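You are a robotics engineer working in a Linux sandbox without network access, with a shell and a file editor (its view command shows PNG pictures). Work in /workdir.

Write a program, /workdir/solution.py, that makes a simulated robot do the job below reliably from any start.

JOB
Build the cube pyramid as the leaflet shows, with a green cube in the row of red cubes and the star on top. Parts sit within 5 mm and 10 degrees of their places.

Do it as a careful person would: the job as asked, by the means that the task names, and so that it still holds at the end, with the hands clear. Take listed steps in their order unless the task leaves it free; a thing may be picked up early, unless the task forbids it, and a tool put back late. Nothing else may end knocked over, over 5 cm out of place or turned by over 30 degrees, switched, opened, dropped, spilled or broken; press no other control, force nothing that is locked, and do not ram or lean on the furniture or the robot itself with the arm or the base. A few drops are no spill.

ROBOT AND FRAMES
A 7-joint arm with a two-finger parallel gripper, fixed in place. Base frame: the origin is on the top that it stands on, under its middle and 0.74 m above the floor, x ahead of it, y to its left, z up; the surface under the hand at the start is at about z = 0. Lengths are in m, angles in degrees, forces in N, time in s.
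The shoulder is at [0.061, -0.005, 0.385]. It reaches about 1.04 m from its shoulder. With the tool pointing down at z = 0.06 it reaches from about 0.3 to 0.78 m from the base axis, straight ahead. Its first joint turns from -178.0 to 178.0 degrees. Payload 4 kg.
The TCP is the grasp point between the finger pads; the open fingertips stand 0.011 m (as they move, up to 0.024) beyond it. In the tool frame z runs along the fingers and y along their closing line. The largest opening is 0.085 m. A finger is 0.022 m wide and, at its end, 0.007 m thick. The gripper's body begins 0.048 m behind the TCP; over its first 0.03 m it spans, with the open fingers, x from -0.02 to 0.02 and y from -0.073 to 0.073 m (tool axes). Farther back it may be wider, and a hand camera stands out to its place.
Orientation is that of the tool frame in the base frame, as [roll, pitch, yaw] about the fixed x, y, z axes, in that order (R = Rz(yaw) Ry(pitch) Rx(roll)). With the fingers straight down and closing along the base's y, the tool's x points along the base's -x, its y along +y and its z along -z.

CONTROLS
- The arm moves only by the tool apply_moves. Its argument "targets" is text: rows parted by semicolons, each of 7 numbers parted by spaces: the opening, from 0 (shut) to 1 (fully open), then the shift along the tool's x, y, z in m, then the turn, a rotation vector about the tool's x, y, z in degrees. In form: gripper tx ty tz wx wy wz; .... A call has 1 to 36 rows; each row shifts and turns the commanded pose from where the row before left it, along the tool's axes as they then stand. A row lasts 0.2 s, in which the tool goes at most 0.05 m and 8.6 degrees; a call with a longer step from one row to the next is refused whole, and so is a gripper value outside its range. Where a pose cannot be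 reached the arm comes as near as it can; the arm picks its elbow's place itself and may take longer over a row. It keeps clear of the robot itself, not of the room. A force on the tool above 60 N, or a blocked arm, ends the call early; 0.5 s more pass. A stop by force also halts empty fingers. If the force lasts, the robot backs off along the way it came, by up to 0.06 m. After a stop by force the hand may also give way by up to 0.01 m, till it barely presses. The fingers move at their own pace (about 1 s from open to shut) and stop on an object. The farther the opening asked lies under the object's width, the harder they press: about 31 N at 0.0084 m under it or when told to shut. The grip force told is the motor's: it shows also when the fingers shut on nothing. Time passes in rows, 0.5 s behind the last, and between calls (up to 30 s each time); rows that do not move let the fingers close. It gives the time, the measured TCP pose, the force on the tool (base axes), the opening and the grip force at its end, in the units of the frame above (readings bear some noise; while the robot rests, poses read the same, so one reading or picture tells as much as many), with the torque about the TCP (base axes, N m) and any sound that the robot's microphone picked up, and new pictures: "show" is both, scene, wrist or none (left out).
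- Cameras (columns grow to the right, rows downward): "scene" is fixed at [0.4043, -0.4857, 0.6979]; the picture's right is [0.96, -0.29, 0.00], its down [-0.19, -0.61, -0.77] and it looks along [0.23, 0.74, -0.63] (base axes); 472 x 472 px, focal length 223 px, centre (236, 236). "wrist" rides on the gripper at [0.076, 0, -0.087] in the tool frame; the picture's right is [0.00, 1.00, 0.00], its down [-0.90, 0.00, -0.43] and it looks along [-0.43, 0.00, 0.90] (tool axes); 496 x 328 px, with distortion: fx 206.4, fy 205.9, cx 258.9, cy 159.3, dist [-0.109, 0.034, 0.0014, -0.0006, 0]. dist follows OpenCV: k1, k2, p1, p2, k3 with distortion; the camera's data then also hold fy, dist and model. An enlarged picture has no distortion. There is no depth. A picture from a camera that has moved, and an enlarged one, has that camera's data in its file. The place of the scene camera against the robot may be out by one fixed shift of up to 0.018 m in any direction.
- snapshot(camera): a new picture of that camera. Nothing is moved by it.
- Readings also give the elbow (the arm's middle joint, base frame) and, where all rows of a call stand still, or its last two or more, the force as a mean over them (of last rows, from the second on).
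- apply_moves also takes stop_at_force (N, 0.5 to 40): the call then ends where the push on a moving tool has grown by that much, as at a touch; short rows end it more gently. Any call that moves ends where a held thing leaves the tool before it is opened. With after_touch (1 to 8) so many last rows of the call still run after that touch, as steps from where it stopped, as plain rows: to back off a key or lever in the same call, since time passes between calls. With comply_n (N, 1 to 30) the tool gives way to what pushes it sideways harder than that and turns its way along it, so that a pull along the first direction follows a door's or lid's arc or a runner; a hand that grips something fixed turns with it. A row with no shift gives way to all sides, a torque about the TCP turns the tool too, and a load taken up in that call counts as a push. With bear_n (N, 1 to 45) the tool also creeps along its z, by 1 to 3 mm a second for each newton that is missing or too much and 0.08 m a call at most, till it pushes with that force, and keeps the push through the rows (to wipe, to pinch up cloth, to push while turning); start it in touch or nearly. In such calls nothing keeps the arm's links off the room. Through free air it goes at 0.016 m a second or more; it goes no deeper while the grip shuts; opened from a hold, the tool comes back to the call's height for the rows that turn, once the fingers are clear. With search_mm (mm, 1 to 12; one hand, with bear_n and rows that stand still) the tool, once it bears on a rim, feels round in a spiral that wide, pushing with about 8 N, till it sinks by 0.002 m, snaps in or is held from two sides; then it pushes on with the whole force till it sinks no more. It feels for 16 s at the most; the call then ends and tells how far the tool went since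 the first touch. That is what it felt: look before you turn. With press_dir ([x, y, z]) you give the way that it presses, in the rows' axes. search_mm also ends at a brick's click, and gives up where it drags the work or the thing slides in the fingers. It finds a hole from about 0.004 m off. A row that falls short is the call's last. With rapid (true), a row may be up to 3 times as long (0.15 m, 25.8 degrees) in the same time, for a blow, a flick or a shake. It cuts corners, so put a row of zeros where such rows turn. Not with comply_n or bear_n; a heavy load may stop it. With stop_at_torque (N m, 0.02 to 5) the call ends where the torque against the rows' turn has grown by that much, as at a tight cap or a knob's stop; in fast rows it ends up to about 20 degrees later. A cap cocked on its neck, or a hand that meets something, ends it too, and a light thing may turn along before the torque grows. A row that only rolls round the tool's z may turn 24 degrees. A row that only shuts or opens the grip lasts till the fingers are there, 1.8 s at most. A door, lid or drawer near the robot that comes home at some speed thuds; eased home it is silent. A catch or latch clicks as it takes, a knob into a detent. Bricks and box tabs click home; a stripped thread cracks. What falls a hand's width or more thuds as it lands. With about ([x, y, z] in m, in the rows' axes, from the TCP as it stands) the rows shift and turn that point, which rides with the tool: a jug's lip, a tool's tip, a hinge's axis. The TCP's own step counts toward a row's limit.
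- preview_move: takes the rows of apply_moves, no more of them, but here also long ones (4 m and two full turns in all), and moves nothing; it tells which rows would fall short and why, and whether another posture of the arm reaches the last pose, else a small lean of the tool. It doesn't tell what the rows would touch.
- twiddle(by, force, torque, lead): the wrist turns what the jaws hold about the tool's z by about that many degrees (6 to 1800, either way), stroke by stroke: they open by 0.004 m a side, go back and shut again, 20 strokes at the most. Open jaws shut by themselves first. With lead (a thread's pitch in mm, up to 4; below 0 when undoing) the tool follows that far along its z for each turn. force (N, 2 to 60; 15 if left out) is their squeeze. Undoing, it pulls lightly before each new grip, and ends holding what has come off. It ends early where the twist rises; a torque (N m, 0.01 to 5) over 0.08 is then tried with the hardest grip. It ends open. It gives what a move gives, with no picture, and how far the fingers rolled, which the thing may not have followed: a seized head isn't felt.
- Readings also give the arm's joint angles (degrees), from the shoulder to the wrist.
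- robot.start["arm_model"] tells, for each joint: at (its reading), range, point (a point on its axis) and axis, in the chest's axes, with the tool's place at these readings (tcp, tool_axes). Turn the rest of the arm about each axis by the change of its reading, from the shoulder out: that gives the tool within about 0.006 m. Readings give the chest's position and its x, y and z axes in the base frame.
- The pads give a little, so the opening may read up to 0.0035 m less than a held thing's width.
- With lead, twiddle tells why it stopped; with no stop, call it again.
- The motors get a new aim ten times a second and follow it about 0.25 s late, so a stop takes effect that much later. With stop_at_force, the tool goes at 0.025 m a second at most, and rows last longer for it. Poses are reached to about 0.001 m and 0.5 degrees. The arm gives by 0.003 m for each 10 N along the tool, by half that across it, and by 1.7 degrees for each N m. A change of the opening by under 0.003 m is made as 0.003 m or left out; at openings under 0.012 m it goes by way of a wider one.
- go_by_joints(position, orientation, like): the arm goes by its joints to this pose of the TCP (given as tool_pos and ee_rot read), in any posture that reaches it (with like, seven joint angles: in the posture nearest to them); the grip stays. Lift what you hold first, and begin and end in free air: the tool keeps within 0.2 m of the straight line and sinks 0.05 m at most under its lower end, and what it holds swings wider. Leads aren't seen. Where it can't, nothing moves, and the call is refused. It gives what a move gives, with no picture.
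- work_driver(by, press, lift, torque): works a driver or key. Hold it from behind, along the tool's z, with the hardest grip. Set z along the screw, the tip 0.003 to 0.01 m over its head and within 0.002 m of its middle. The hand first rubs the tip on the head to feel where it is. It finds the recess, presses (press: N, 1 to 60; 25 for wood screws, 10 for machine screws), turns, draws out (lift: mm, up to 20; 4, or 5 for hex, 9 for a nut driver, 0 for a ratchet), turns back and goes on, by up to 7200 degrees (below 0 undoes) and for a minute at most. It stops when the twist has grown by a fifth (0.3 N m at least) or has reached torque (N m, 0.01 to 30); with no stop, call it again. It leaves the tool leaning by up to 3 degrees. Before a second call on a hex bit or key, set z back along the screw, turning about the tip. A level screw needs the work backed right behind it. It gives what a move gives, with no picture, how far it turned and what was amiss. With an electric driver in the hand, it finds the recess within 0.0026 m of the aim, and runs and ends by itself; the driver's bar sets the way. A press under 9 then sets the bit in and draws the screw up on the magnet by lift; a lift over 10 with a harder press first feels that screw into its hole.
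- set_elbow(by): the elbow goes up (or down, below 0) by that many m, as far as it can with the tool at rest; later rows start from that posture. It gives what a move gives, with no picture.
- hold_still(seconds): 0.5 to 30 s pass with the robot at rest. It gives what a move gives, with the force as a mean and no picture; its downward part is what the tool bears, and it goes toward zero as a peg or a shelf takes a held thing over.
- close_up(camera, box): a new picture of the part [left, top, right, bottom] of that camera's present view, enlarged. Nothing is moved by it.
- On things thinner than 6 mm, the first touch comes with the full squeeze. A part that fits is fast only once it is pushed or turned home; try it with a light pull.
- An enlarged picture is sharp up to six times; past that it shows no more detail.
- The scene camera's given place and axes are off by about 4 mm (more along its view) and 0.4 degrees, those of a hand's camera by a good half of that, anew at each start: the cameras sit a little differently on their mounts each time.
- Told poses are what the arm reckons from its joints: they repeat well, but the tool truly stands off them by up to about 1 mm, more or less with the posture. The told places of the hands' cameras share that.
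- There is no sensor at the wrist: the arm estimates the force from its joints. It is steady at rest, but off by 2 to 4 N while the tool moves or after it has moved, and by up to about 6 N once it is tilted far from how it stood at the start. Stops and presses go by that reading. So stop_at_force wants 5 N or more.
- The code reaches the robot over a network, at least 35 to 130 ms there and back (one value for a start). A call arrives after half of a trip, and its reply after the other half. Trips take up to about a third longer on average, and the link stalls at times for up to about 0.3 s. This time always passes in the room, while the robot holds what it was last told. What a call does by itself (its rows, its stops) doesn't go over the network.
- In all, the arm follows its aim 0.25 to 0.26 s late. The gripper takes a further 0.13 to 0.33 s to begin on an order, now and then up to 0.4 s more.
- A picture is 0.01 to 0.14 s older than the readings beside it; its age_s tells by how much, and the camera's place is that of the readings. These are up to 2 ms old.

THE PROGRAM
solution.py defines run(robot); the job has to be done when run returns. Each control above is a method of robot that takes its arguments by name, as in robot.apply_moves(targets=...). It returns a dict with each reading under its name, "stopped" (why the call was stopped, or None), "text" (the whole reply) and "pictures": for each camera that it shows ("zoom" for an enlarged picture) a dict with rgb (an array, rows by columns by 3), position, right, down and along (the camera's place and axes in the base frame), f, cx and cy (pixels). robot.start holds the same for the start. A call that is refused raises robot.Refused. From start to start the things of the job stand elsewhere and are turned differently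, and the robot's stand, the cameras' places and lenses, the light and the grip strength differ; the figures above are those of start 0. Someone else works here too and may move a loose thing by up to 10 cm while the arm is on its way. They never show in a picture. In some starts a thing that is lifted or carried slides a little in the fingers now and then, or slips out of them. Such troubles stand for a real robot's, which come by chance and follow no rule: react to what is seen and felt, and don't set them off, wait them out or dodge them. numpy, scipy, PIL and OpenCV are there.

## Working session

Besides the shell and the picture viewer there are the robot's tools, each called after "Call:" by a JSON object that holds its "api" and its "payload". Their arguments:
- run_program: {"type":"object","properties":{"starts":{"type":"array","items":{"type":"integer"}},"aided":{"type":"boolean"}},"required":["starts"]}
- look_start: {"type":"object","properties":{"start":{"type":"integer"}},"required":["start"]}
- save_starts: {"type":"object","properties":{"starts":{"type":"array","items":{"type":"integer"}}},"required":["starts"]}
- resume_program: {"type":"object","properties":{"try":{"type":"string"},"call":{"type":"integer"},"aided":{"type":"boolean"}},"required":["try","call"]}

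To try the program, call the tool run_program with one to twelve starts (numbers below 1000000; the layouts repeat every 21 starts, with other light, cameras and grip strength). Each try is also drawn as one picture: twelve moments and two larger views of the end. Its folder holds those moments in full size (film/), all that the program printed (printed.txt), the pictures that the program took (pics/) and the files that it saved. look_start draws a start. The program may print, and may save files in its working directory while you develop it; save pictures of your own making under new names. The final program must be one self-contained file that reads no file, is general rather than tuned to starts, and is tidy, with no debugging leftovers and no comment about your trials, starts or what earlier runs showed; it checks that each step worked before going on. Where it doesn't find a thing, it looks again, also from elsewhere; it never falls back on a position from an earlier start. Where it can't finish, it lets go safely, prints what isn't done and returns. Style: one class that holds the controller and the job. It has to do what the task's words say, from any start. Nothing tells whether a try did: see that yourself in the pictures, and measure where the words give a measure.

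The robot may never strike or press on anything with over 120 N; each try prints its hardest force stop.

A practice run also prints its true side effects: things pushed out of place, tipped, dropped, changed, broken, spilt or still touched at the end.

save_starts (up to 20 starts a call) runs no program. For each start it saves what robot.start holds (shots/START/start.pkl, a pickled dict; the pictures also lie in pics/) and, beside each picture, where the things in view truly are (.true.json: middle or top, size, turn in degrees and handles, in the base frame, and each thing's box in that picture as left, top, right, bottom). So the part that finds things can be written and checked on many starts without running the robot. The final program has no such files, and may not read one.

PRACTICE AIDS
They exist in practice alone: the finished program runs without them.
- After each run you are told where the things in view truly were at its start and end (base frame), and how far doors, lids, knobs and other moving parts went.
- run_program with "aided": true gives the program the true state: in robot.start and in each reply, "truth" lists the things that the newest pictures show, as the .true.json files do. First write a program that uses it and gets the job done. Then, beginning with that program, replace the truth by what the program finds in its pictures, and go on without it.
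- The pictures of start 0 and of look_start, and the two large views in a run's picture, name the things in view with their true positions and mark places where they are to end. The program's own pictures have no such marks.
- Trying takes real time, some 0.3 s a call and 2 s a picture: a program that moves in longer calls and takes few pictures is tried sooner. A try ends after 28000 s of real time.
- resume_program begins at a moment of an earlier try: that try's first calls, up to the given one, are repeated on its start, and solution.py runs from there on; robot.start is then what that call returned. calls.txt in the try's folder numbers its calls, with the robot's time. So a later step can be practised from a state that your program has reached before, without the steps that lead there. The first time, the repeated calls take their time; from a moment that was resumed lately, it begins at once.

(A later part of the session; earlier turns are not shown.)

Call:
{"api": "run_program", "payload": {"starts": [105,106,107,108,109,110,111,112,113,114,115,116]}}

```text
start 105: the program ran to its end; ended at 488 s after 355 calls; force stops 0; side effects: none; picture: runs/031_start105/film.png
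truly, at the start (base frame, m): cube middle [0.431, 0.265, 0.018], turned 153.0 degrees; cube middle [0.388, 0.171, 0.018], turned -90.0 degrees; cube middle [0.767, -0.028, 0.018], turned -53.0 degrees; cube middle [0.466, 0.188, 0.018], turned 99.0 degrees; cube middle [0.593, -0.088, 0.018], turned -75.0 degrees; cube middle [0.426, -0.076, 0.018], turned -164.0 degrees; cube middle [0.56, 0.249, 0.018], turned 165.0 degrees; cube middle [0.578, 0.132, 0.018], turned -49.0 degrees; cube middle [0.8, 0.041, 0.018], turned 131.0 degrees; cube middle [0.667, 0.162, 0.018], turned -3.0 degrees; cube middle [0.282, 0.165, 0.018], turned 38.0 degrees; cube middle [0.154, 0.159, 0.018], turned 152.0 degrees; cube middle [0.577, 0.017, 0.018], turned -164.0 degrees; cube middle [0.415, 0.036, 0.018], turned 55.0 degrees; cube middle [0.243, 0.235, 0.018], turned 5.0 degrees; star topper middle [0.776, 0.138, 0.032], turned -159.0 degrees
truly, at the end (base frame, m): cube middle [0.498, 0.1, 0.054], turned 90.0 degrees; cube middle [0.422, 0.1, 0.054], turned 180.0 degrees; cube middle [0.479, 0.101, 0.162], turned -90.0 degrees; cube middle [0.385, 0.1, 0.054], turned 90.0 degrees; cube middle [0.442, 0.101, 0.162], turned -90.0 degrees; cube middle [0.479, 0.1, 0.09], turned -180.0 degrees; cube middle [0.441, 0.1, 0.09], turned 180.0 degrees; cube middle [0.404, 0.101, 0.09], turned -90.0 degrees; cube middle [0.461, 0.101, 0.198], turned 90.0 degrees; cube middle [0.423, 0.101, 0.126], turned 0.0 degrees; cube middle [0.516, 0.101, 0.09], turned 0.0 degrees; cube middle [0.498, 0.101, 0.126], turned -180.0 degrees; cube middle [0.534, 0.101, 0.054], turned -180.0 degrees; cube middle [0.46, 0.101, 0.054], turned 0.0 degrees; cube middle [0.46, 0.101, 0.126], turned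 -90.0 degrees; star topper middle [0.461, 0.101, 0.239], turned 180.0 degrees
The pyramid stands, with the star on top.

start 106: the program ran to its end; ended at 469 s after 340 calls; force stops 0; side effects: none; picture: runs/031_start106/film.png
truly, at the start (base frame, m): cube middle [0.149, 0.509, 0.018], turned -61.0 degrees; cube middle [0.217, 0.265, 0.018], turned -31.0 degrees; cube middle [0.762, 0.324, 0.018], turned -174.0 degrees; cube middle [0.602, 0.16, 0.018], turned 86.0 degrees; cube middle [0.504, 0.15, 0.018], turned 62.0 degrees; cube middle [0.346, 0.362, 0.018], turned -11.0 degrees; cube middle [0.81, 0.211, 0.018], turned 6.0 degrees; cube middle [0.651, 0.371, 0.018], turned 7.0 degrees; cube middle [0.392, 0.154, 0.018], turned 90.0 degrees; cube middle [0.521, 0.306, 0.018], turned -91.0 degrees; cube middle [0.411, 0.093, 0.018], turned 169.0 degrees; cube middle [0.27, 0.419, 0.018], turned -160.0 degrees; cube middle [0.685, 0.14, 0.018], turned -115.0 degrees; cube middle [0.449, 0.341, 0.018], turned 174.0 degrees; cube middle [0.151, 0.27, 0.018], turned 87.0 degrees; star topper middle [0.621, 0.242, 0.032], turned -36.0 degrees
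truly, at the end (base frame, m): cube middle [0.442, 0.25, 0.162], turned 180.0 degrees; cube middle [0.534, 0.25, 0.054], turned -90.0 degrees; cube middle [0.479, 0.249, 0.162], turned 180.0 degrees; cube middle [0.422, 0.25, 0.054], turned 90.0 degrees; cube middle [0.386, 0.25, 0.054], turned 0.0 degrees; cube middle [0.517, 0.25, 0.09], turned -90.0 degrees; cube middle [0.442, 0.25, 0.09], turned 0.0 degrees; cube middle [0.461, 0.25, 0.126], turned 0.0 degrees; cube middle [0.48, 0.25, 0.09], turned 0.0 degrees; cube middle [0.461, 0.25, 0.054], turned -180.0 degrees; cube middle [0.422, 0.25, 0.126], turned -180.0 degrees; cube middle [0.499, 0.25, 0.126], turned 180.0 degrees; cube middle [0.498, 0.25, 0.054], turned -90.0 degrees; cube middle [0.404, 0.25, 0.09], turned 90.0 degrees; cube middle [0.461, 0.25, 0.198], turned 0.0 degrees; star topper middle [0.461, 0.251, 0.239], turned 1.0 degrees
The pyramid stands, with the star on top.

start 107: the program ran to its end; ended at 501 s after 357 calls; force stops 0; side effects: none; picture: runs/031_start107/film.png
truly, at the start (base frame, m): cube middle [0.287, 0.266, 0.018], turned -177.0 degrees; cube middle [0.24, 0.065, 0.018], turned 73.0 degrees; cube middle [0.395, -0.198, 0.018], turned 29.0 degrees; cube middle [0.632, -0.193, 0.018], turned 123.0 degrees; cube middle [0.507, -0.252, 0.018], turned 56.0 degrees; cube middle [0.48, -0.013, 0.018], turned -18.0 degrees; cube middle [0.497, -0.154, 0.018], turned 136.0 degrees; cube middle [0.341, -0.15, 0.018], turned 112.0 degrees; cube middle [0.47, -0.359, 0.018], turned 168.0 degrees; cube middle [0.258, -0.248, 0.018], turned 67.0 degrees; cube middle [0.24, -0.032, 0.018], turned 70.0 degrees; cube middle [0.413, 0.007, 0.018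], turned 143.0 degrees; cube middle [0.772, -0.345, 0.018], turned -63.0 degrees; cube middle [0.54, -0.073, 0.018], turned 94.0 degrees; cube middle [0.283, 0.131, 0.018], turned -140.0 degrees; star topper middle [0.671, -0.249, 0.032], turned -124.0 degrees
truly, at the end (base frame, m): cube middle [0.422, -0.139, 0.054], turned 45.0 degrees; cube middle [0.369, -0.087, 0.054], turned 45.0 degrees; cube middle [0.357, -0.074, 0.09], turned -45.0 degrees; cube middle [0.448, -0.165, 0.054], turned 135.0 degrees; cube middle [0.343, -0.061, 0.054], turned 45.0 degrees; cube middle [0.409, -0.127, 0.09], turned -45.0 degrees; cube middle [0.382, -0.1, 0.09], turned 45.0 degrees; cube middle [0.396, -0.112, 0.054], turned 45.0 degrees; cube middle [0.409, -0.127, 0.162], turned 135.0 degrees; cube middle [0.369, -0.087, 0.126], turned 45.0 degrees; cube middle [0.396, -0.114, 0.126], turned 45.0 degrees; cube middle [0.423, -0.14, 0.126], turned 135.0 degrees; cube middle [0.382, -0.1, 0.162], turned -45.0 degrees; cube middle [0.436, -0.153, 0.09], turned 45.0 degrees; cube middle [0.396, -0.113, 0.198], turned 135.0 degrees; star topper middle [0.395, -0.113, 0.239], turned 135.0 degrees
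The pyramid stands, with the star on top.

start 108: the program ran to its end; ended at 485 s after 351 calls; force stops 0; side effects: none; picture: runs/031_start108/film.png
truly, at the start (base frame, m): cube middle [0.096, 0.281, 0.018], turned 10.0 degrees; cube middle [0.118, 0.437, 0.018], turned 2.0 degrees; cube middle [0.499, 0.173, 0.018], turned 95.0 degrees; cube middle [0.665, 0.386, 0.018], turned -79.0 degrees; cube middle [0.42, 0.167, 0.018], turned -127.0 degrees; cube middle [0.254, 0.262, 0.018], turned -20.0 degrees; cube middle [0.786, 0.277, 0.018], turned -21.0 degrees; cube middle [0.312, 0.158, 0.018], turned -142.0 degrees; cube middle [0.632, 0.267, 0.018], turned 93.0 degrees; cube middle [0.352, 0.342, 0.018], turned -11.0 degrees; cube middle [0.165, 0.244, 0.018], turned -28.0 degrees; cube middle [-0.008, 0.271, 0.018], turned -67.0 degrees; cube middle [0.479, 0.368, 0.018], turned 36.0 degrees; cube middle [0.341, 0.043, 0.018], turned 54.0 degrees; cube middle [0.235, 0.365, 0.018], turned 28.0 degrees; star topper middle [0.648, 0.137, 0.032], turned -139.0 degrees
truly, at the end (base frame, m): cube middle [0.448, 0.25, 0.054], turned -90.0 degrees; cube middle [0.391, 0.25, 0.162], turned -90.0 degrees; cube middle [0.354, 0.251, 0.09], turned 0.0 degrees; cube middle [0.484, 0.25, 0.054], turned -180.0 degrees; cube middle [0.336, 0.25, 0.054], turned 180.0 degrees; cube middle [0.466, 0.25, 0.09], turned 0.0 degrees; cube middle [0.391, 0.251, 0.09], turned 0.0 degrees; cube middle [0.429, 0.25, 0.09], turned -180.0 degrees; cube middle [0.429, 0.251, 0.162], turned 90.0 degrees; cube middle [0.41, 0.25, 0.054], turned -90.0 degrees; cube middle [0.41, 0.25, 0.198], turned -90.0 degrees; cube middle [0.448, 0.25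, 0.126], turned 180.0 degrees; cube middle [0.372, 0.25, 0.054], turned 0.0 degrees; cube middle [0.41, 0.25, 0.126], turned 90.0 degrees; cube middle [0.373, 0.25, 0.126], turned 0.0 degrees; star topper middle [0.41, 0.25, 0.239], turned -180.0 degrees
Setback: the grip failed.
The pyramid stands, with the star on top.

start 109: the program ran to its end; ended at 504 s after 357 calls; force stops 0; side effects: none; picture: runs/031_start109/film.png
truly, at the start (base frame, m): cube middle [0.324, 0.32, 0.018], turned -138.0 degrees; cube middle [0.17, 0.226, 0.018], turned -161.0 degrees; cube middle [0.492, 0.128, 0.018], turned -81.0 degrees; cube middle [0.824, 0.184, 0.018], turned -6.0 degrees; cube middle [0.706, 0.498, 0.018], turned -115.0 degrees; cube middle [0.478, 0.332, 0.018], turned 120.0 degrees; cube middle [0.755, 0.256, 0.018], turned -34.0 degrees; cube middle [0.052, 0.437, 0.018], turned -161.0 degrees; cube middle [0.414, 0.337, 0.018], turned 28.0 degrees; cube middle [0.636, 0.347, 0.018], turned -163.0 degrees; cube middle [0.059, 0.342, 0.018], turned 158.0 degrees; cube middle [0.199, 0.374, 0.018], turned 124.0 degrees; cube middle [0.607, 0.117, 0.018], turned 29.0 degrees; cube middle [0.346, 0.137, 0.018], turned 27.0 degrees; cube middle [0.551, 0.274, 0.018], turned -133.0 degrees; star topper middle [0.56, 0.204, 0.032], turned 177.0 degrees
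truly, at the end (base frame, m): cube middle [0.335, 0.251, 0.054], turned 180.0 degrees; cube middle [0.484, 0.249, 0.054], turned -180.0 degrees; cube middle [0.373, 0.251, 0.126], turned -90.0 degrees; cube middle [0.391, 0.251, 0.162], turned 0.0 degrees; cube middle [0.448, 0.25, 0.054], turned 180.0 degrees; cube middle [0.354, 0.25, 0.09], turned 0.0 degrees; cube middle [0.392, 0.25, 0.09], turned -90.0 degrees; cube middle [0.41, 0.25, 0.198], turned 90.0 degrees; cube middle [0.41, 0.25, 0.054], turned 1.0 degrees; cube middle [0.41, 0.25, 0.126], turned -180.0 degrees; cube middle [0.429, 0.25, 0.162], turned 90.0 degrees; cube middle [0.448, 0.251, 0.126], turned 90.0 degrees; cube middle [0.372, 0.25, 0.054], turned 0.0 degrees; cube middle [0.429, 0.25, 0.09], turned 0.0 degrees; cube middle [0.466, 0.25, 0.09], turned -180.0 degrees; star topper middle [0.41, 0.25, 0.239], turned -179.0 degrees
The pyramid stands, with the star on top.

start 110: the program ran to its end; ended at 527 s after 384 calls; force stops 0; side effects: none; picture: runs/031_start110/film.png
truly, at the start (base frame, m): cube middle [0.04, 0.47, 0.018], turned 112.0 degrees; cube middle [0.198, 0.313, 0.018], turned 75.0 degrees; cube middle [0.659, 0.444, 0.018], turned -168.0 degrees; cube middle [0.591, 0.263, 0.018], turned 78.0 degrees; cube middle [0.788, 0.137, 0.018], turned -58.0 degrees; cube middle [-0.041, 0.418, 0.018], turned -148.0 degrees; cube middle [0.79, 0.384, 0.018], turned -119.0 degrees; cube middle [0.501, 0.269, 0.018], turned -146.0 degrees; cube middle [0.555, 0.055, 0.018], turned -114.0 degrees; cube middle [0.423, 0.381, 0.018], turned 114.0 degrees; cube middle [0.329, 0.364, 0.018], turned 3.0 degrees; cube middle [0.013, 0.241, 0.018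], turned -97.0 degrees; cube middle [0.615, 0.125, 0.018], turned -144.0 degrees; cube middle [0.107, 0.362, 0.018], turned -68.0 degrees; cube middle [0.299, 0.18, 0.018], turned -13.0 degrees; star topper middle [0.412, 0.155, 0.032], turned -103.0 degrees
truly, at the end (base frame, m): cube middle [0.398, 0.25, 0.054], turned 0.0 degrees; cube middle [0.285, 0.25, 0.054], turned 0.0 degrees; cube middle [0.379, 0.25, 0.162], turned 180.0 degrees; cube middle [0.322, 0.25, 0.054], turned 90.0 degrees; cube middle [0.342, 0.249, 0.162], turned -90.0 degrees; cube middle [0.36, 0.25, 0.198], turned 91.0 degrees; cube middle [0.342, 0.25, 0.09], turned -180.0 degrees; cube middle [0.304, 0.25, 0.09], turned -180.0 degrees; cube middle [0.36, 0.249, 0.126], turned -90.0 degrees; cube middle [0.379, 0.25, 0.09], turned 90.0 degrees; cube middle [0.36, 0.25, 0.054], turned -90.0 degrees; cube middle [0.397, 0.249, 0.126], turned 180.0 degrees; cube middle [0.434, 0.25, 0.054], turned -180.0 degrees; cube middle [0.323, 0.25, 0.126], turned -180.0 degrees; cube middle [0.416, 0.25, 0.09], turned -90.0 degrees; star topper middle [0.36, 0.25, 0.239], turned 1.0 degrees
Setback: there is no room to grip the part.
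The pyramid stands, with the star on top.

start 111: the program ran to its end; ended at 476 s after 341 calls; force stops 0; side effects: none; picture: runs/031_start111/film.png
truly, at the start (base frame, m): cube middle [0.206, 0.19, 0.018], turned 75.0 degrees; cube middle [0.118, 0.311, 0.018], turned 116.0 degrees; cube middle [0.655, 0.053, 0.018], turned 94.0 degrees; cube middle [0.462, 0.017, 0.018], turned -102.0 degrees; cube middle [0.339, 0.099, 0.018], turned -173.0 degrees; cube middle [0.256, 0.267, 0.018], turned -94.0 degrees; cube middle [0.512, 0.252, 0.018], turned -35.0 degrees; cube middle [0.524, 0.318, 0.018], turned -97.0 degrees; cube middle [0.661, 0.269, 0.018], turned 70.0 degrees; cube middle [0.609, 0.194, 0.018], turned 109.0 degrees; cube middle [0.324, 0.265, 0.018], turned -43.0 degrees; cube middle [0.43, 0.372, 0.018], turned -67.0 degrees; cube middle [0.549, 0.109, 0.018], turned -157.0 degrees; cube middle [0.39, -0.019, 0.018], turned 119.0 degrees; cube middle [0.449, 0.105, 0.018], turned 54.0 degrees; star topper middle [0.761, 0.146, 0.032], turned -7.0 degrees
truly, at the end (base frame, m): cube middle [0.448, 0.201, 0.054], turned 0.0 degrees; cube middle [0.391, 0.2, 0.162], turned 0.0 degrees; cube middle [0.41, 0.2, 0.198], turned 90.0 degrees; cube middle [0.484, 0.2, 0.054], turned -90.0 degrees; cube middle [0.336, 0.2, 0.054], turned -180.0 degrees; cube middle [0.467, 0.2, 0.09], turned 180.0 degrees; cube middle [0.392, 0.2, 0.09], turned -90.0 degrees; cube middle [0.429, 0.201, 0.09], turned -90.0 degrees; cube middle [0.429, 0.2, 0.162], turned 90.0 degrees; cube middle [0.372, 0.2, 0.126], turned 90.0 degrees; cube middle [0.354, 0.2, 0.09], turned 1.0 degrees; cube middle [0.448, 0.2, 0.126], turned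 -90.0 degrees; cube middle [0.373, 0.2, 0.054], turned 180.0 degrees; cube middle [0.41, 0.2, 0.126], turned 91.0 degrees; cube middle [0.411, 0.2, 0.054], turned 0.0 degrees; star topper middle [0.41, 0.2, 0.239], turned 1.0 degrees
The pyramid stands, with the star on top.

start 112: the program ran to its end; ended at 465 s after 341 calls; force stops 0; side effects: none; picture: runs/031_start112/film.png
truly, at the start (base frame, m): cube middle [0.266, 0.386, 0.018], turned -37.0 degrees; cube middle [0.439, 0.176, 0.018], turned 105.0 degrees; cube middle [0.792, 0.306, 0.018], turned 121.0 degrees; cube middle [0.674, 0.334, 0.018], turned -63.0 degrees; cube middle [0.564, 0.324, 0.018], turned -6.0 degrees; cube middle [0.076, 0.397, 0.018], turned 89.0 degrees; cube middle [0.721, 0.119, 0.018], turned 75.0 degrees; cube middle [0.065, 0.315, 0.018], turned -99.0 degrees; cube middle [0.335, 0.331, 0.018], turned -79.0 degrees; cube middle [0.702, 0.256, 0.018], turned -82.0 degrees; cube middle [0.188, 0.412, 0.018], turned 116.0 degrees; cube middle [0.416, 0.348, 0.018], turned -16.0 degrees; cube middle [0.766, 0.224, 0.018], turned 145.0 degrees; cube middle [0.436, 0.063, 0.018], turned 7.0 degrees; cube middle [0.264, 0.155, 0.018], turned -119.0 degrees; star topper middle [0.501, 0.316, 0.032], turned -101.0 degrees
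truly, at the end (base frame, m): cube middle [0.491, 0.25, 0.162], turned -90.0 degrees; cube middle [0.472, 0.249, 0.054], turned 0.0 degrees; cube middle [0.472, 0.25, 0.126], turned 90.0 degrees; cube middle [0.584, 0.25, 0.054], turned -90.0 degrees; cube middle [0.436, 0.25, 0.054], turned 0.0 degrees; cube middle [0.51, 0.25, 0.198], turned 0.0 degrees; cube middle [0.491, 0.25, 0.09], turned 90.0 degrees; cube middle [0.529, 0.25, 0.162], turned -180.0 degrees; cube middle [0.51, 0.25, 0.054], turned -90.0 degrees; cube middle [0.454, 0.25, 0.09], turned -90.0 degrees; cube middle [0.511, 0.25, 0.126], turned 0.0 degrees; cube middle [0.548, 0.25, 0.126], turned -90.0 degrees; cube middle [0.548, 0.25, 0.054], turned 90.0 degrees; cube middle [0.529, 0.25, 0.09], turned 1.0 degrees; cube middle [0.567, 0.25, 0.09], turned -180.0 degrees; star topper middle [0.51, 0.25, 0.239], turned -180.0 degrees
The pyramid stands, with the star on top.

start 113: the program ran to its end; ended at 498 s after 357 calls; force stops 0; side effects: none; picture: runs/031_start113/film.png
truly, at the start (base frame, m): cube middle [0.545, 0.053, 0.018], turned -41.0 degrees; cube middle [0.479, 0.149, 0.018], turned -171.0 degrees; cube middle [0.705, 0.46, 0.018], turned 135.0 degrees; cube middle [0.558, 0.376, 0.018], turned -101.0 degrees; cube middle [0.543, 0.472, 0.018], turned 112.0 degrees; cube middle [0.337, 0.012, 0.018], turned -44.0 degrees; cube middle [0.503, 0.423, 0.018], turned 117.0 degrees; cube middle [0.162, 0.068, 0.018], turned 162.0 degrees; cube middle [0.562, 0.236, 0.018], turned -33.0 degrees; cube middle [0.612, 0.291, 0.018], turned 95.0 degrees; cube middle [0.365, 0.243, 0.018], turned -91.0 degrees; cube middle [0.263, 0.092, 0.018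], turned 50.0 degrees; cube middle [0.681, 0.322, 0.018], turned 48.0 degrees; cube middle [0.325, 0.318, 0.018], turned -175.0 degrees; cube middle [0.45, 0.336, 0.018], turned -170.0 degrees; star topper middle [0.515, 0.657, 0.032], turned 39.0 degrees
truly, at the end (base frame, m): cube middle [0.52, 0.307, 0.054], turned -45.0 degrees; cube middle [0.414, 0.202, 0.054], turned -135.0 degrees; cube middle [0.467, 0.255, 0.198], turned 135.0 degrees; cube middle [0.44, 0.228, 0.054], turned -135.0 degrees; cube middle [0.454, 0.242, 0.162], turned 135.0 degrees; cube middle [0.481, 0.268, 0.162], turned -45.0 degrees; cube middle [0.454, 0.241, 0.09], turned 135.0 degrees; cube middle [0.467, 0.255, 0.126], turned -135.0 degrees; cube middle [0.428, 0.215, 0.09], turned 45.0 degrees; cube middle [0.507, 0.294, 0.09], turned 135.0 degrees; cube middle [0.481, 0.268, 0.09], turned -45.0 degrees; cube middle [0.494, 0.281, 0.126], turned 45.0 degrees; cube middle [0.494, 0.282, 0.054], turned 44.0 degrees; cube middle [0.441, 0.228, 0.126], turned 135.0 degrees; cube middle [0.468, 0.255, 0.054], turned 135.0 degrees; star topper middle [0.467, 0.254, 0.239], turned 46.0 degrees
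The pyramid stands, with the star on top.

start 114: the program ran to its end; ended at 472 s after 339 calls; force stops 0; side effects: none; picture: runs/031_start114/film.png
truly, at the start (base frame, m): cube middle [0.196, 0.317, 0.018], turned 103.0 degrees; cube middle [0.279, 0.049, 0.018], turned -90.0 degrees; cube middle [0.581, 0.333, 0.018], turned -49.0 degrees; cube middle [0.358, 0.315, 0.018], turned -94.0 degrees; cube middle [0.626, 0.245, 0.018], turned -34.0 degrees; cube middle [0.146, 0.511, 0.018], turned -61.0 degrees; cube middle [0.489, 0.356, 0.018], turned -39.0 degrees; cube middle [0.405, 0.132, 0.018], turned -110.0 degrees; cube middle [0.668, 0.391, 0.018], turned -107.0 degrees; cube middle [0.427, 0.32, 0.018], turned 175.0 degrees; cube middle [0.263, 0.354, 0.018], turned -166.0 degrees; cube middle [0.194, 0.233, 0.018], turned -113.0 degrees; cube middle [0.647, 0.174, 0.018], turned 33.0 degrees; cube middle [0.503, 0.185, 0.018], turned 92.0 degrees; cube middle [0.068, 0.321, 0.018], turned 69.0 degrees; star topper middle [0.721, 0.245, 0.032], turned -15.0 degrees
truly, at the end (base frame, m): cube middle [0.484, 0.249, 0.054], turned 0.0 degrees; cube middle [0.448, 0.25, 0.054], turned -90.0 degrees; cube middle [0.373, 0.25, 0.126], turned -90.0 degrees; cube middle [0.336, 0.25, 0.054], turned -180.0 degrees; cube middle [0.372, 0.25, 0.054], turned -91.0 degrees; cube middle [0.411, 0.25, 0.198], turned 90.0 degrees; cube middle [0.391, 0.25, 0.09], turned -90.0 degrees; cube middle [0.429, 0.25, 0.09], turned -90.0 degrees; cube middle [0.411, 0.25, 0.126], turned 180.0 degrees; cube middle [0.41, 0.249, 0.054], turned 90.0 degrees; cube middle [0.467, 0.249, 0.09], turned 90.0 degrees; cube middle [0.448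, 0.249, 0.126], turned -180.0 degrees; cube middle [0.391, 0.25, 0.162], turned 0.0 degrees; cube middle [0.354, 0.251, 0.09], turned 0.0 degrees; cube middle [0.429, 0.249, 0.162], turned 0.0 degrees; star topper middle [0.411, 0.251, 0.239], turned 0.0 degrees
The pyramid stands, with the star on top.

start 115: the program ran to its end; ended at 535 s after 371 calls; force stops 0; side effects: none; picture: runs/031_start115/film.png
truly, at the start (base frame, m): cube middle [0.088, 0.304, 0.018], turned 131.0 degrees; cube middle [0.17, 0.294, 0.018], turned 37.0 degrees; cube middle [0.441, 0.682, 0.018], turned 32.0 degrees; cube middle [0.371, 0.348, 0.018], turned -117.0 degrees; cube middle [0.453, 0.6, 0.018], turned -17.0 degrees; cube middle [0.009, 0.298, 0.018], turned 15.0 degrees; cube middle [0.224, 0.618, 0.018], turned -157.0 degrees; cube middle [0.254, 0.332, 0.018], turned -109.0 degrees; cube middle [0.547, 0.694, 0.018], turned 143.0 degrees; cube middle [0.28, 0.671, 0.018], turned -49.0 degrees; cube middle [0.028, 0.392, 0.018], turned -94.0 degrees; cube middle [0.15, 0.43, 0.018], turned -7.0 degrees; cube middle [0.509, 0.524, 0.018], turned -143.0 degrees; cube middle [0.136, 0.351, 0.018], turned -109.0 degrees; cube middle [0.353, 0.419, 0.018], turned 81.0 degrees; star topper middle [0.3, 0.793, 0.032], turned 1.0 degrees
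truly, at the end (base frame, m): cube middle [0.308, 0.519, 0.054], turned 135.0 degrees; cube middle [0.228, 0.441, 0.054], turned -46.0 degrees; cube middle [0.268, 0.48, 0.162], turned 45.0 degrees; cube middle [0.202, 0.414, 0.054], turned -135.0 degrees; cube middle [0.281, 0.494, 0.054], turned -45.0 degrees; cube middle [0.255, 0.466, 0.198], turned -45.0 degrees; cube middle [0.242, 0.453, 0.09], turned 135.0 degrees; cube middle [0.215, 0.427, 0.09], turned -135.0 degrees; cube middle [0.295, 0.507, 0.09], turned 135.0 degrees; cube middle [0.229, 0.441, 0.126], turned -45.0 degrees; cube middle [0.255, 0.467, 0.126], turned -135.0 degrees; cube middle [0.281, 0.494, 0.126], turned -135.0 degrees; cube middle [0.241, 0.454, 0.162], turned -135.0 degrees; cube middle [0.268, 0.48, 0.09], turned -135.0 degrees; cube middle [0.256, 0.467, 0.054], turned 45.0 degrees; star topper middle [0.255, 0.466, 0.239], turned -135.0 degrees
The pyramid stands, with the star on top.

start 116: the program ran to its end; ended at 509 s after 366 calls; force stops 0; side effects: none; picture: runs/031_start116/film.png
truly, at the start (base frame, m): cube middle [0.781, 0.351, 0.018], turned 144.0 degrees; cube middle [0.728, 0.26, 0.018], turned 23.0 degrees; cube middle [0.473, -0.193, 0.018], turned 146.0 degrees; cube middle [0.511, 0.32, 0.018], turned 71.0 degrees; cube middle [0.269, -0.045, 0.018], turned -46.0 degrees; cube middle [0.879, 0.267, 0.018], turned -175.0 degrees; cube middle [0.373, 0.237, 0.018], turned 94.0 degrees; cube middle [0.599, 0.039, 0.018], turned -162.0 degrees; cube middle [0.448, 0.057, 0.018], turned -108.0 degrees; cube middle [0.451, 0.27, 0.018], turned -20.0 degrees; cube middle [0.649, 0.1, 0.018], turned 156.0 degrees; cube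 middle [0.714, 0.17, 0.018], turned -78.0 degrees; cube middle [0.325, -0.173, 0.018], turned -163.0 degrees; cube middle [0.604, 0.309, 0.018], turned 22.0 degrees; cube middle [0.6, 0.136, 0.018], turned -120.0 degrees; star topper middle [0.355, 0.092, 0.032], turned 11.0 degrees
truly, at the end (base frame, m): cube middle [0.471, 0.117, 0.054], turned 135.0 degrees; cube middle [0.551, 0.197, 0.054], turned 45.0 degrees; cube middle [0.523, 0.171, 0.198], turned -136.0 degrees; cube middle [0.576, 0.222, 0.054], turned 45.0 degrees; cube middle [0.496, 0.144, 0.054], turned 45.0 degrees; cube middle [0.51, 0.156, 0.162], turned -135.0 degrees; cube middle [0.536, 0.184, 0.09], turned 135.0 degrees; cube middle [0.55, 0.197, 0.126], turned -135.0 degrees; cube middle [0.51, 0.157, 0.09], turned -135.0 degrees; cube middle [0.563, 0.209, 0.09], turned -45.0 degrees; cube middle [0.483, 0.13, 0.09], turned -135.0 degrees; cube middle [0.497, 0.144, 0.126], turned -45.0 degrees; cube middle [0.537, 0.184, 0.162], turned -45.0 degrees; cube middle [0.524, 0.17, 0.126], turned 45.0 degrees; cube middle [0.523, 0.17, 0.054], turned -45.0 degrees; star topper middle [0.523, 0.17, 0.239], turned 44.0 degrees
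The pyramid stands, with the star on top.
```

View /workdir/runs/031_start115/film.png

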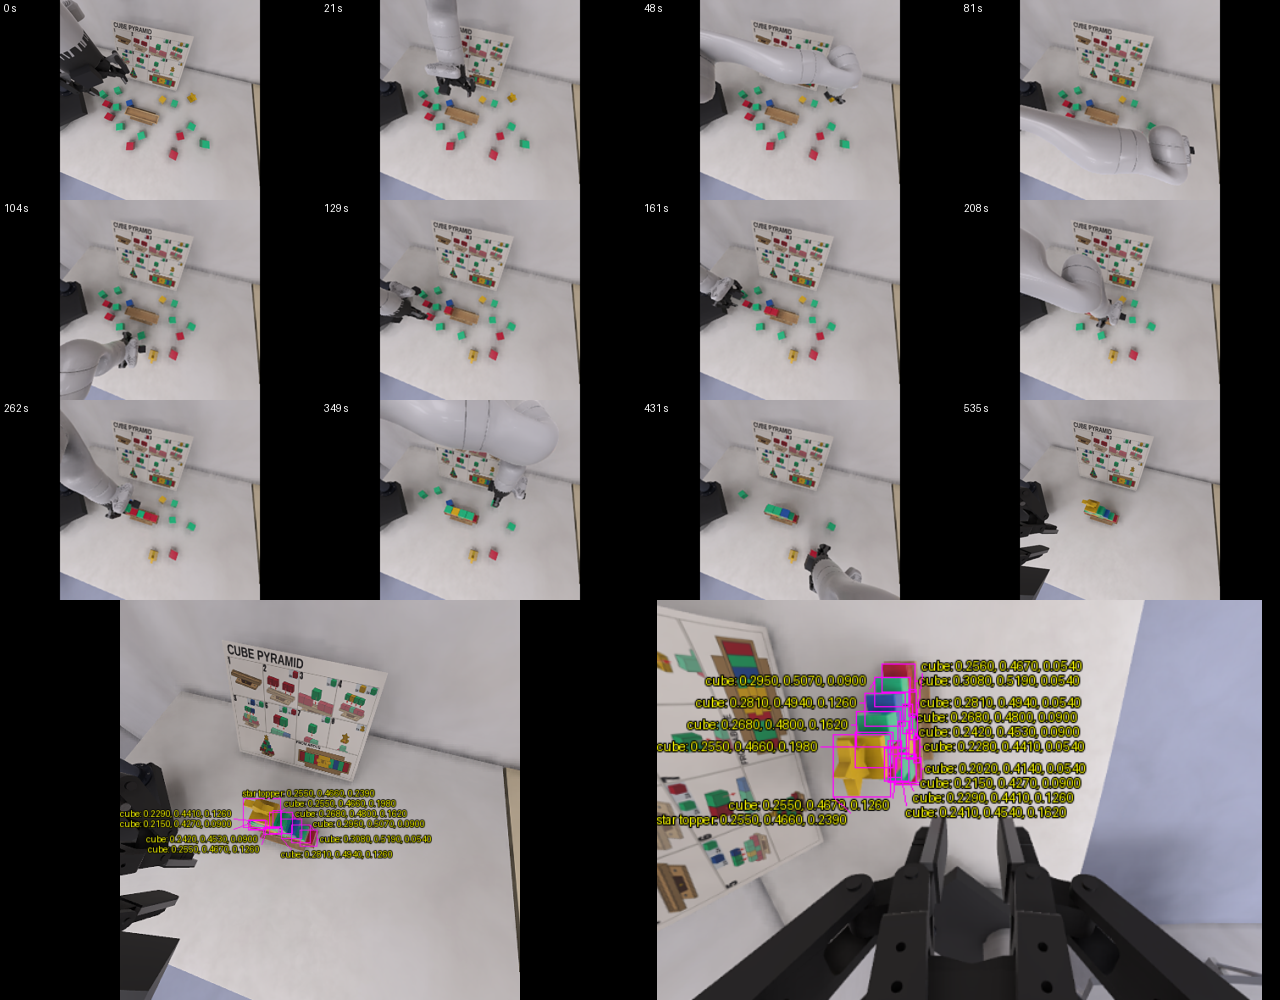

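```bash
cd /workdir && ls runs/031_start108 runs/031_start108/film | head -40; cat runs/031_start108/printed.txt; head -5 runs/031_start108/calls.txt | cut -c1-200; cat dev/meas.py | head -50
```

```text
runs/031_start108:
calls.txt
film
film.png
pics
printed.txt
solution.py

runs/031_start108/film:
00_0s.png
01_22s.png
02_48s.png
03_72s.png
04_94s.png
05_122s.png
06_156s.png
07_200s.png
08_253s.png
09_318s.png
10_403s.png
11_485s.png
Setback: the grip failed.
The pyramid stands, with the star on top.
1 0.1 s snapshot
2 0.2 s snapshot
3 1.4 s apply_moves
4 1.9 s preview_move
5 6.1 s apply_moves
import json,cv2,numpy as np,glob
from scipy.optimize import least_squares
from scipy.spatial.transform import Rotation as Rot
from scipy.ndimage import map_coordinates
def load(f):
    j=json.load(open(f[:-4]+'.json')); im=cv2.imread(f)[...,::-1]
    R=np.array([j['right'],j['down'],j['along']]); u,_,vt=np.linalg.svd(R)
    return dict(im=im,C=np.array(j['position']),R=u@vt,f=j['f'],c=np.array([j['cx'],j['cy']])-0.5,j=j)
def proj(v,P,cal=np.zeros(6)):
    q=(P-v['C'])@v['R'].T
    q=(q-cal[:3])@Rot.from_rotvec(cal[3:]).as_matrix()
    return q[...,:2]/q[...,2:]*v['f']+v['c']
def tri(obs):
    def r(P): return np.concatenate([proj(v,P)-p for v,p in obs])
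    s=least_squares(r,[0.45,0.1,0.05]); return s.x.round(4),np.abs(s.fun).max().round(1)
if __name__=='__main__':
    V={int(f.split('/')[-1][:3]):load(f) for f in glob.glob('runs/005_start0/pics/*zoom.png')}
    # rim corners
    print(tri([(V[4],(95,183)),(V[9],(1375-992,255)),(V[16],(1032-992,530-328))]))
    print(tri([(V[4],(394,186)),(V[9],(1097-992,255)),(V[16],(1442-992,531-328))]))
    print(tri([(V[4],(383,254)),(V[9],(1089-992,185)),(V[11],(42,535-328))]))
    print(tri([(V[4],(106,251)),(V[9],(1385-992,187)),(V[11],(447,535-328))]))
    print('base',tri([(V[4],(147,155)),(V[16],(1108-992,490-328)),(V[23],(612-496,765-656))]))
    print('base',tri([(V[9],(1142-992,158)),(V[11],(119,495-328)),(V[20],(124,782-656))]))
    print('star',tri([(V[20],(245,820-656))]))
```

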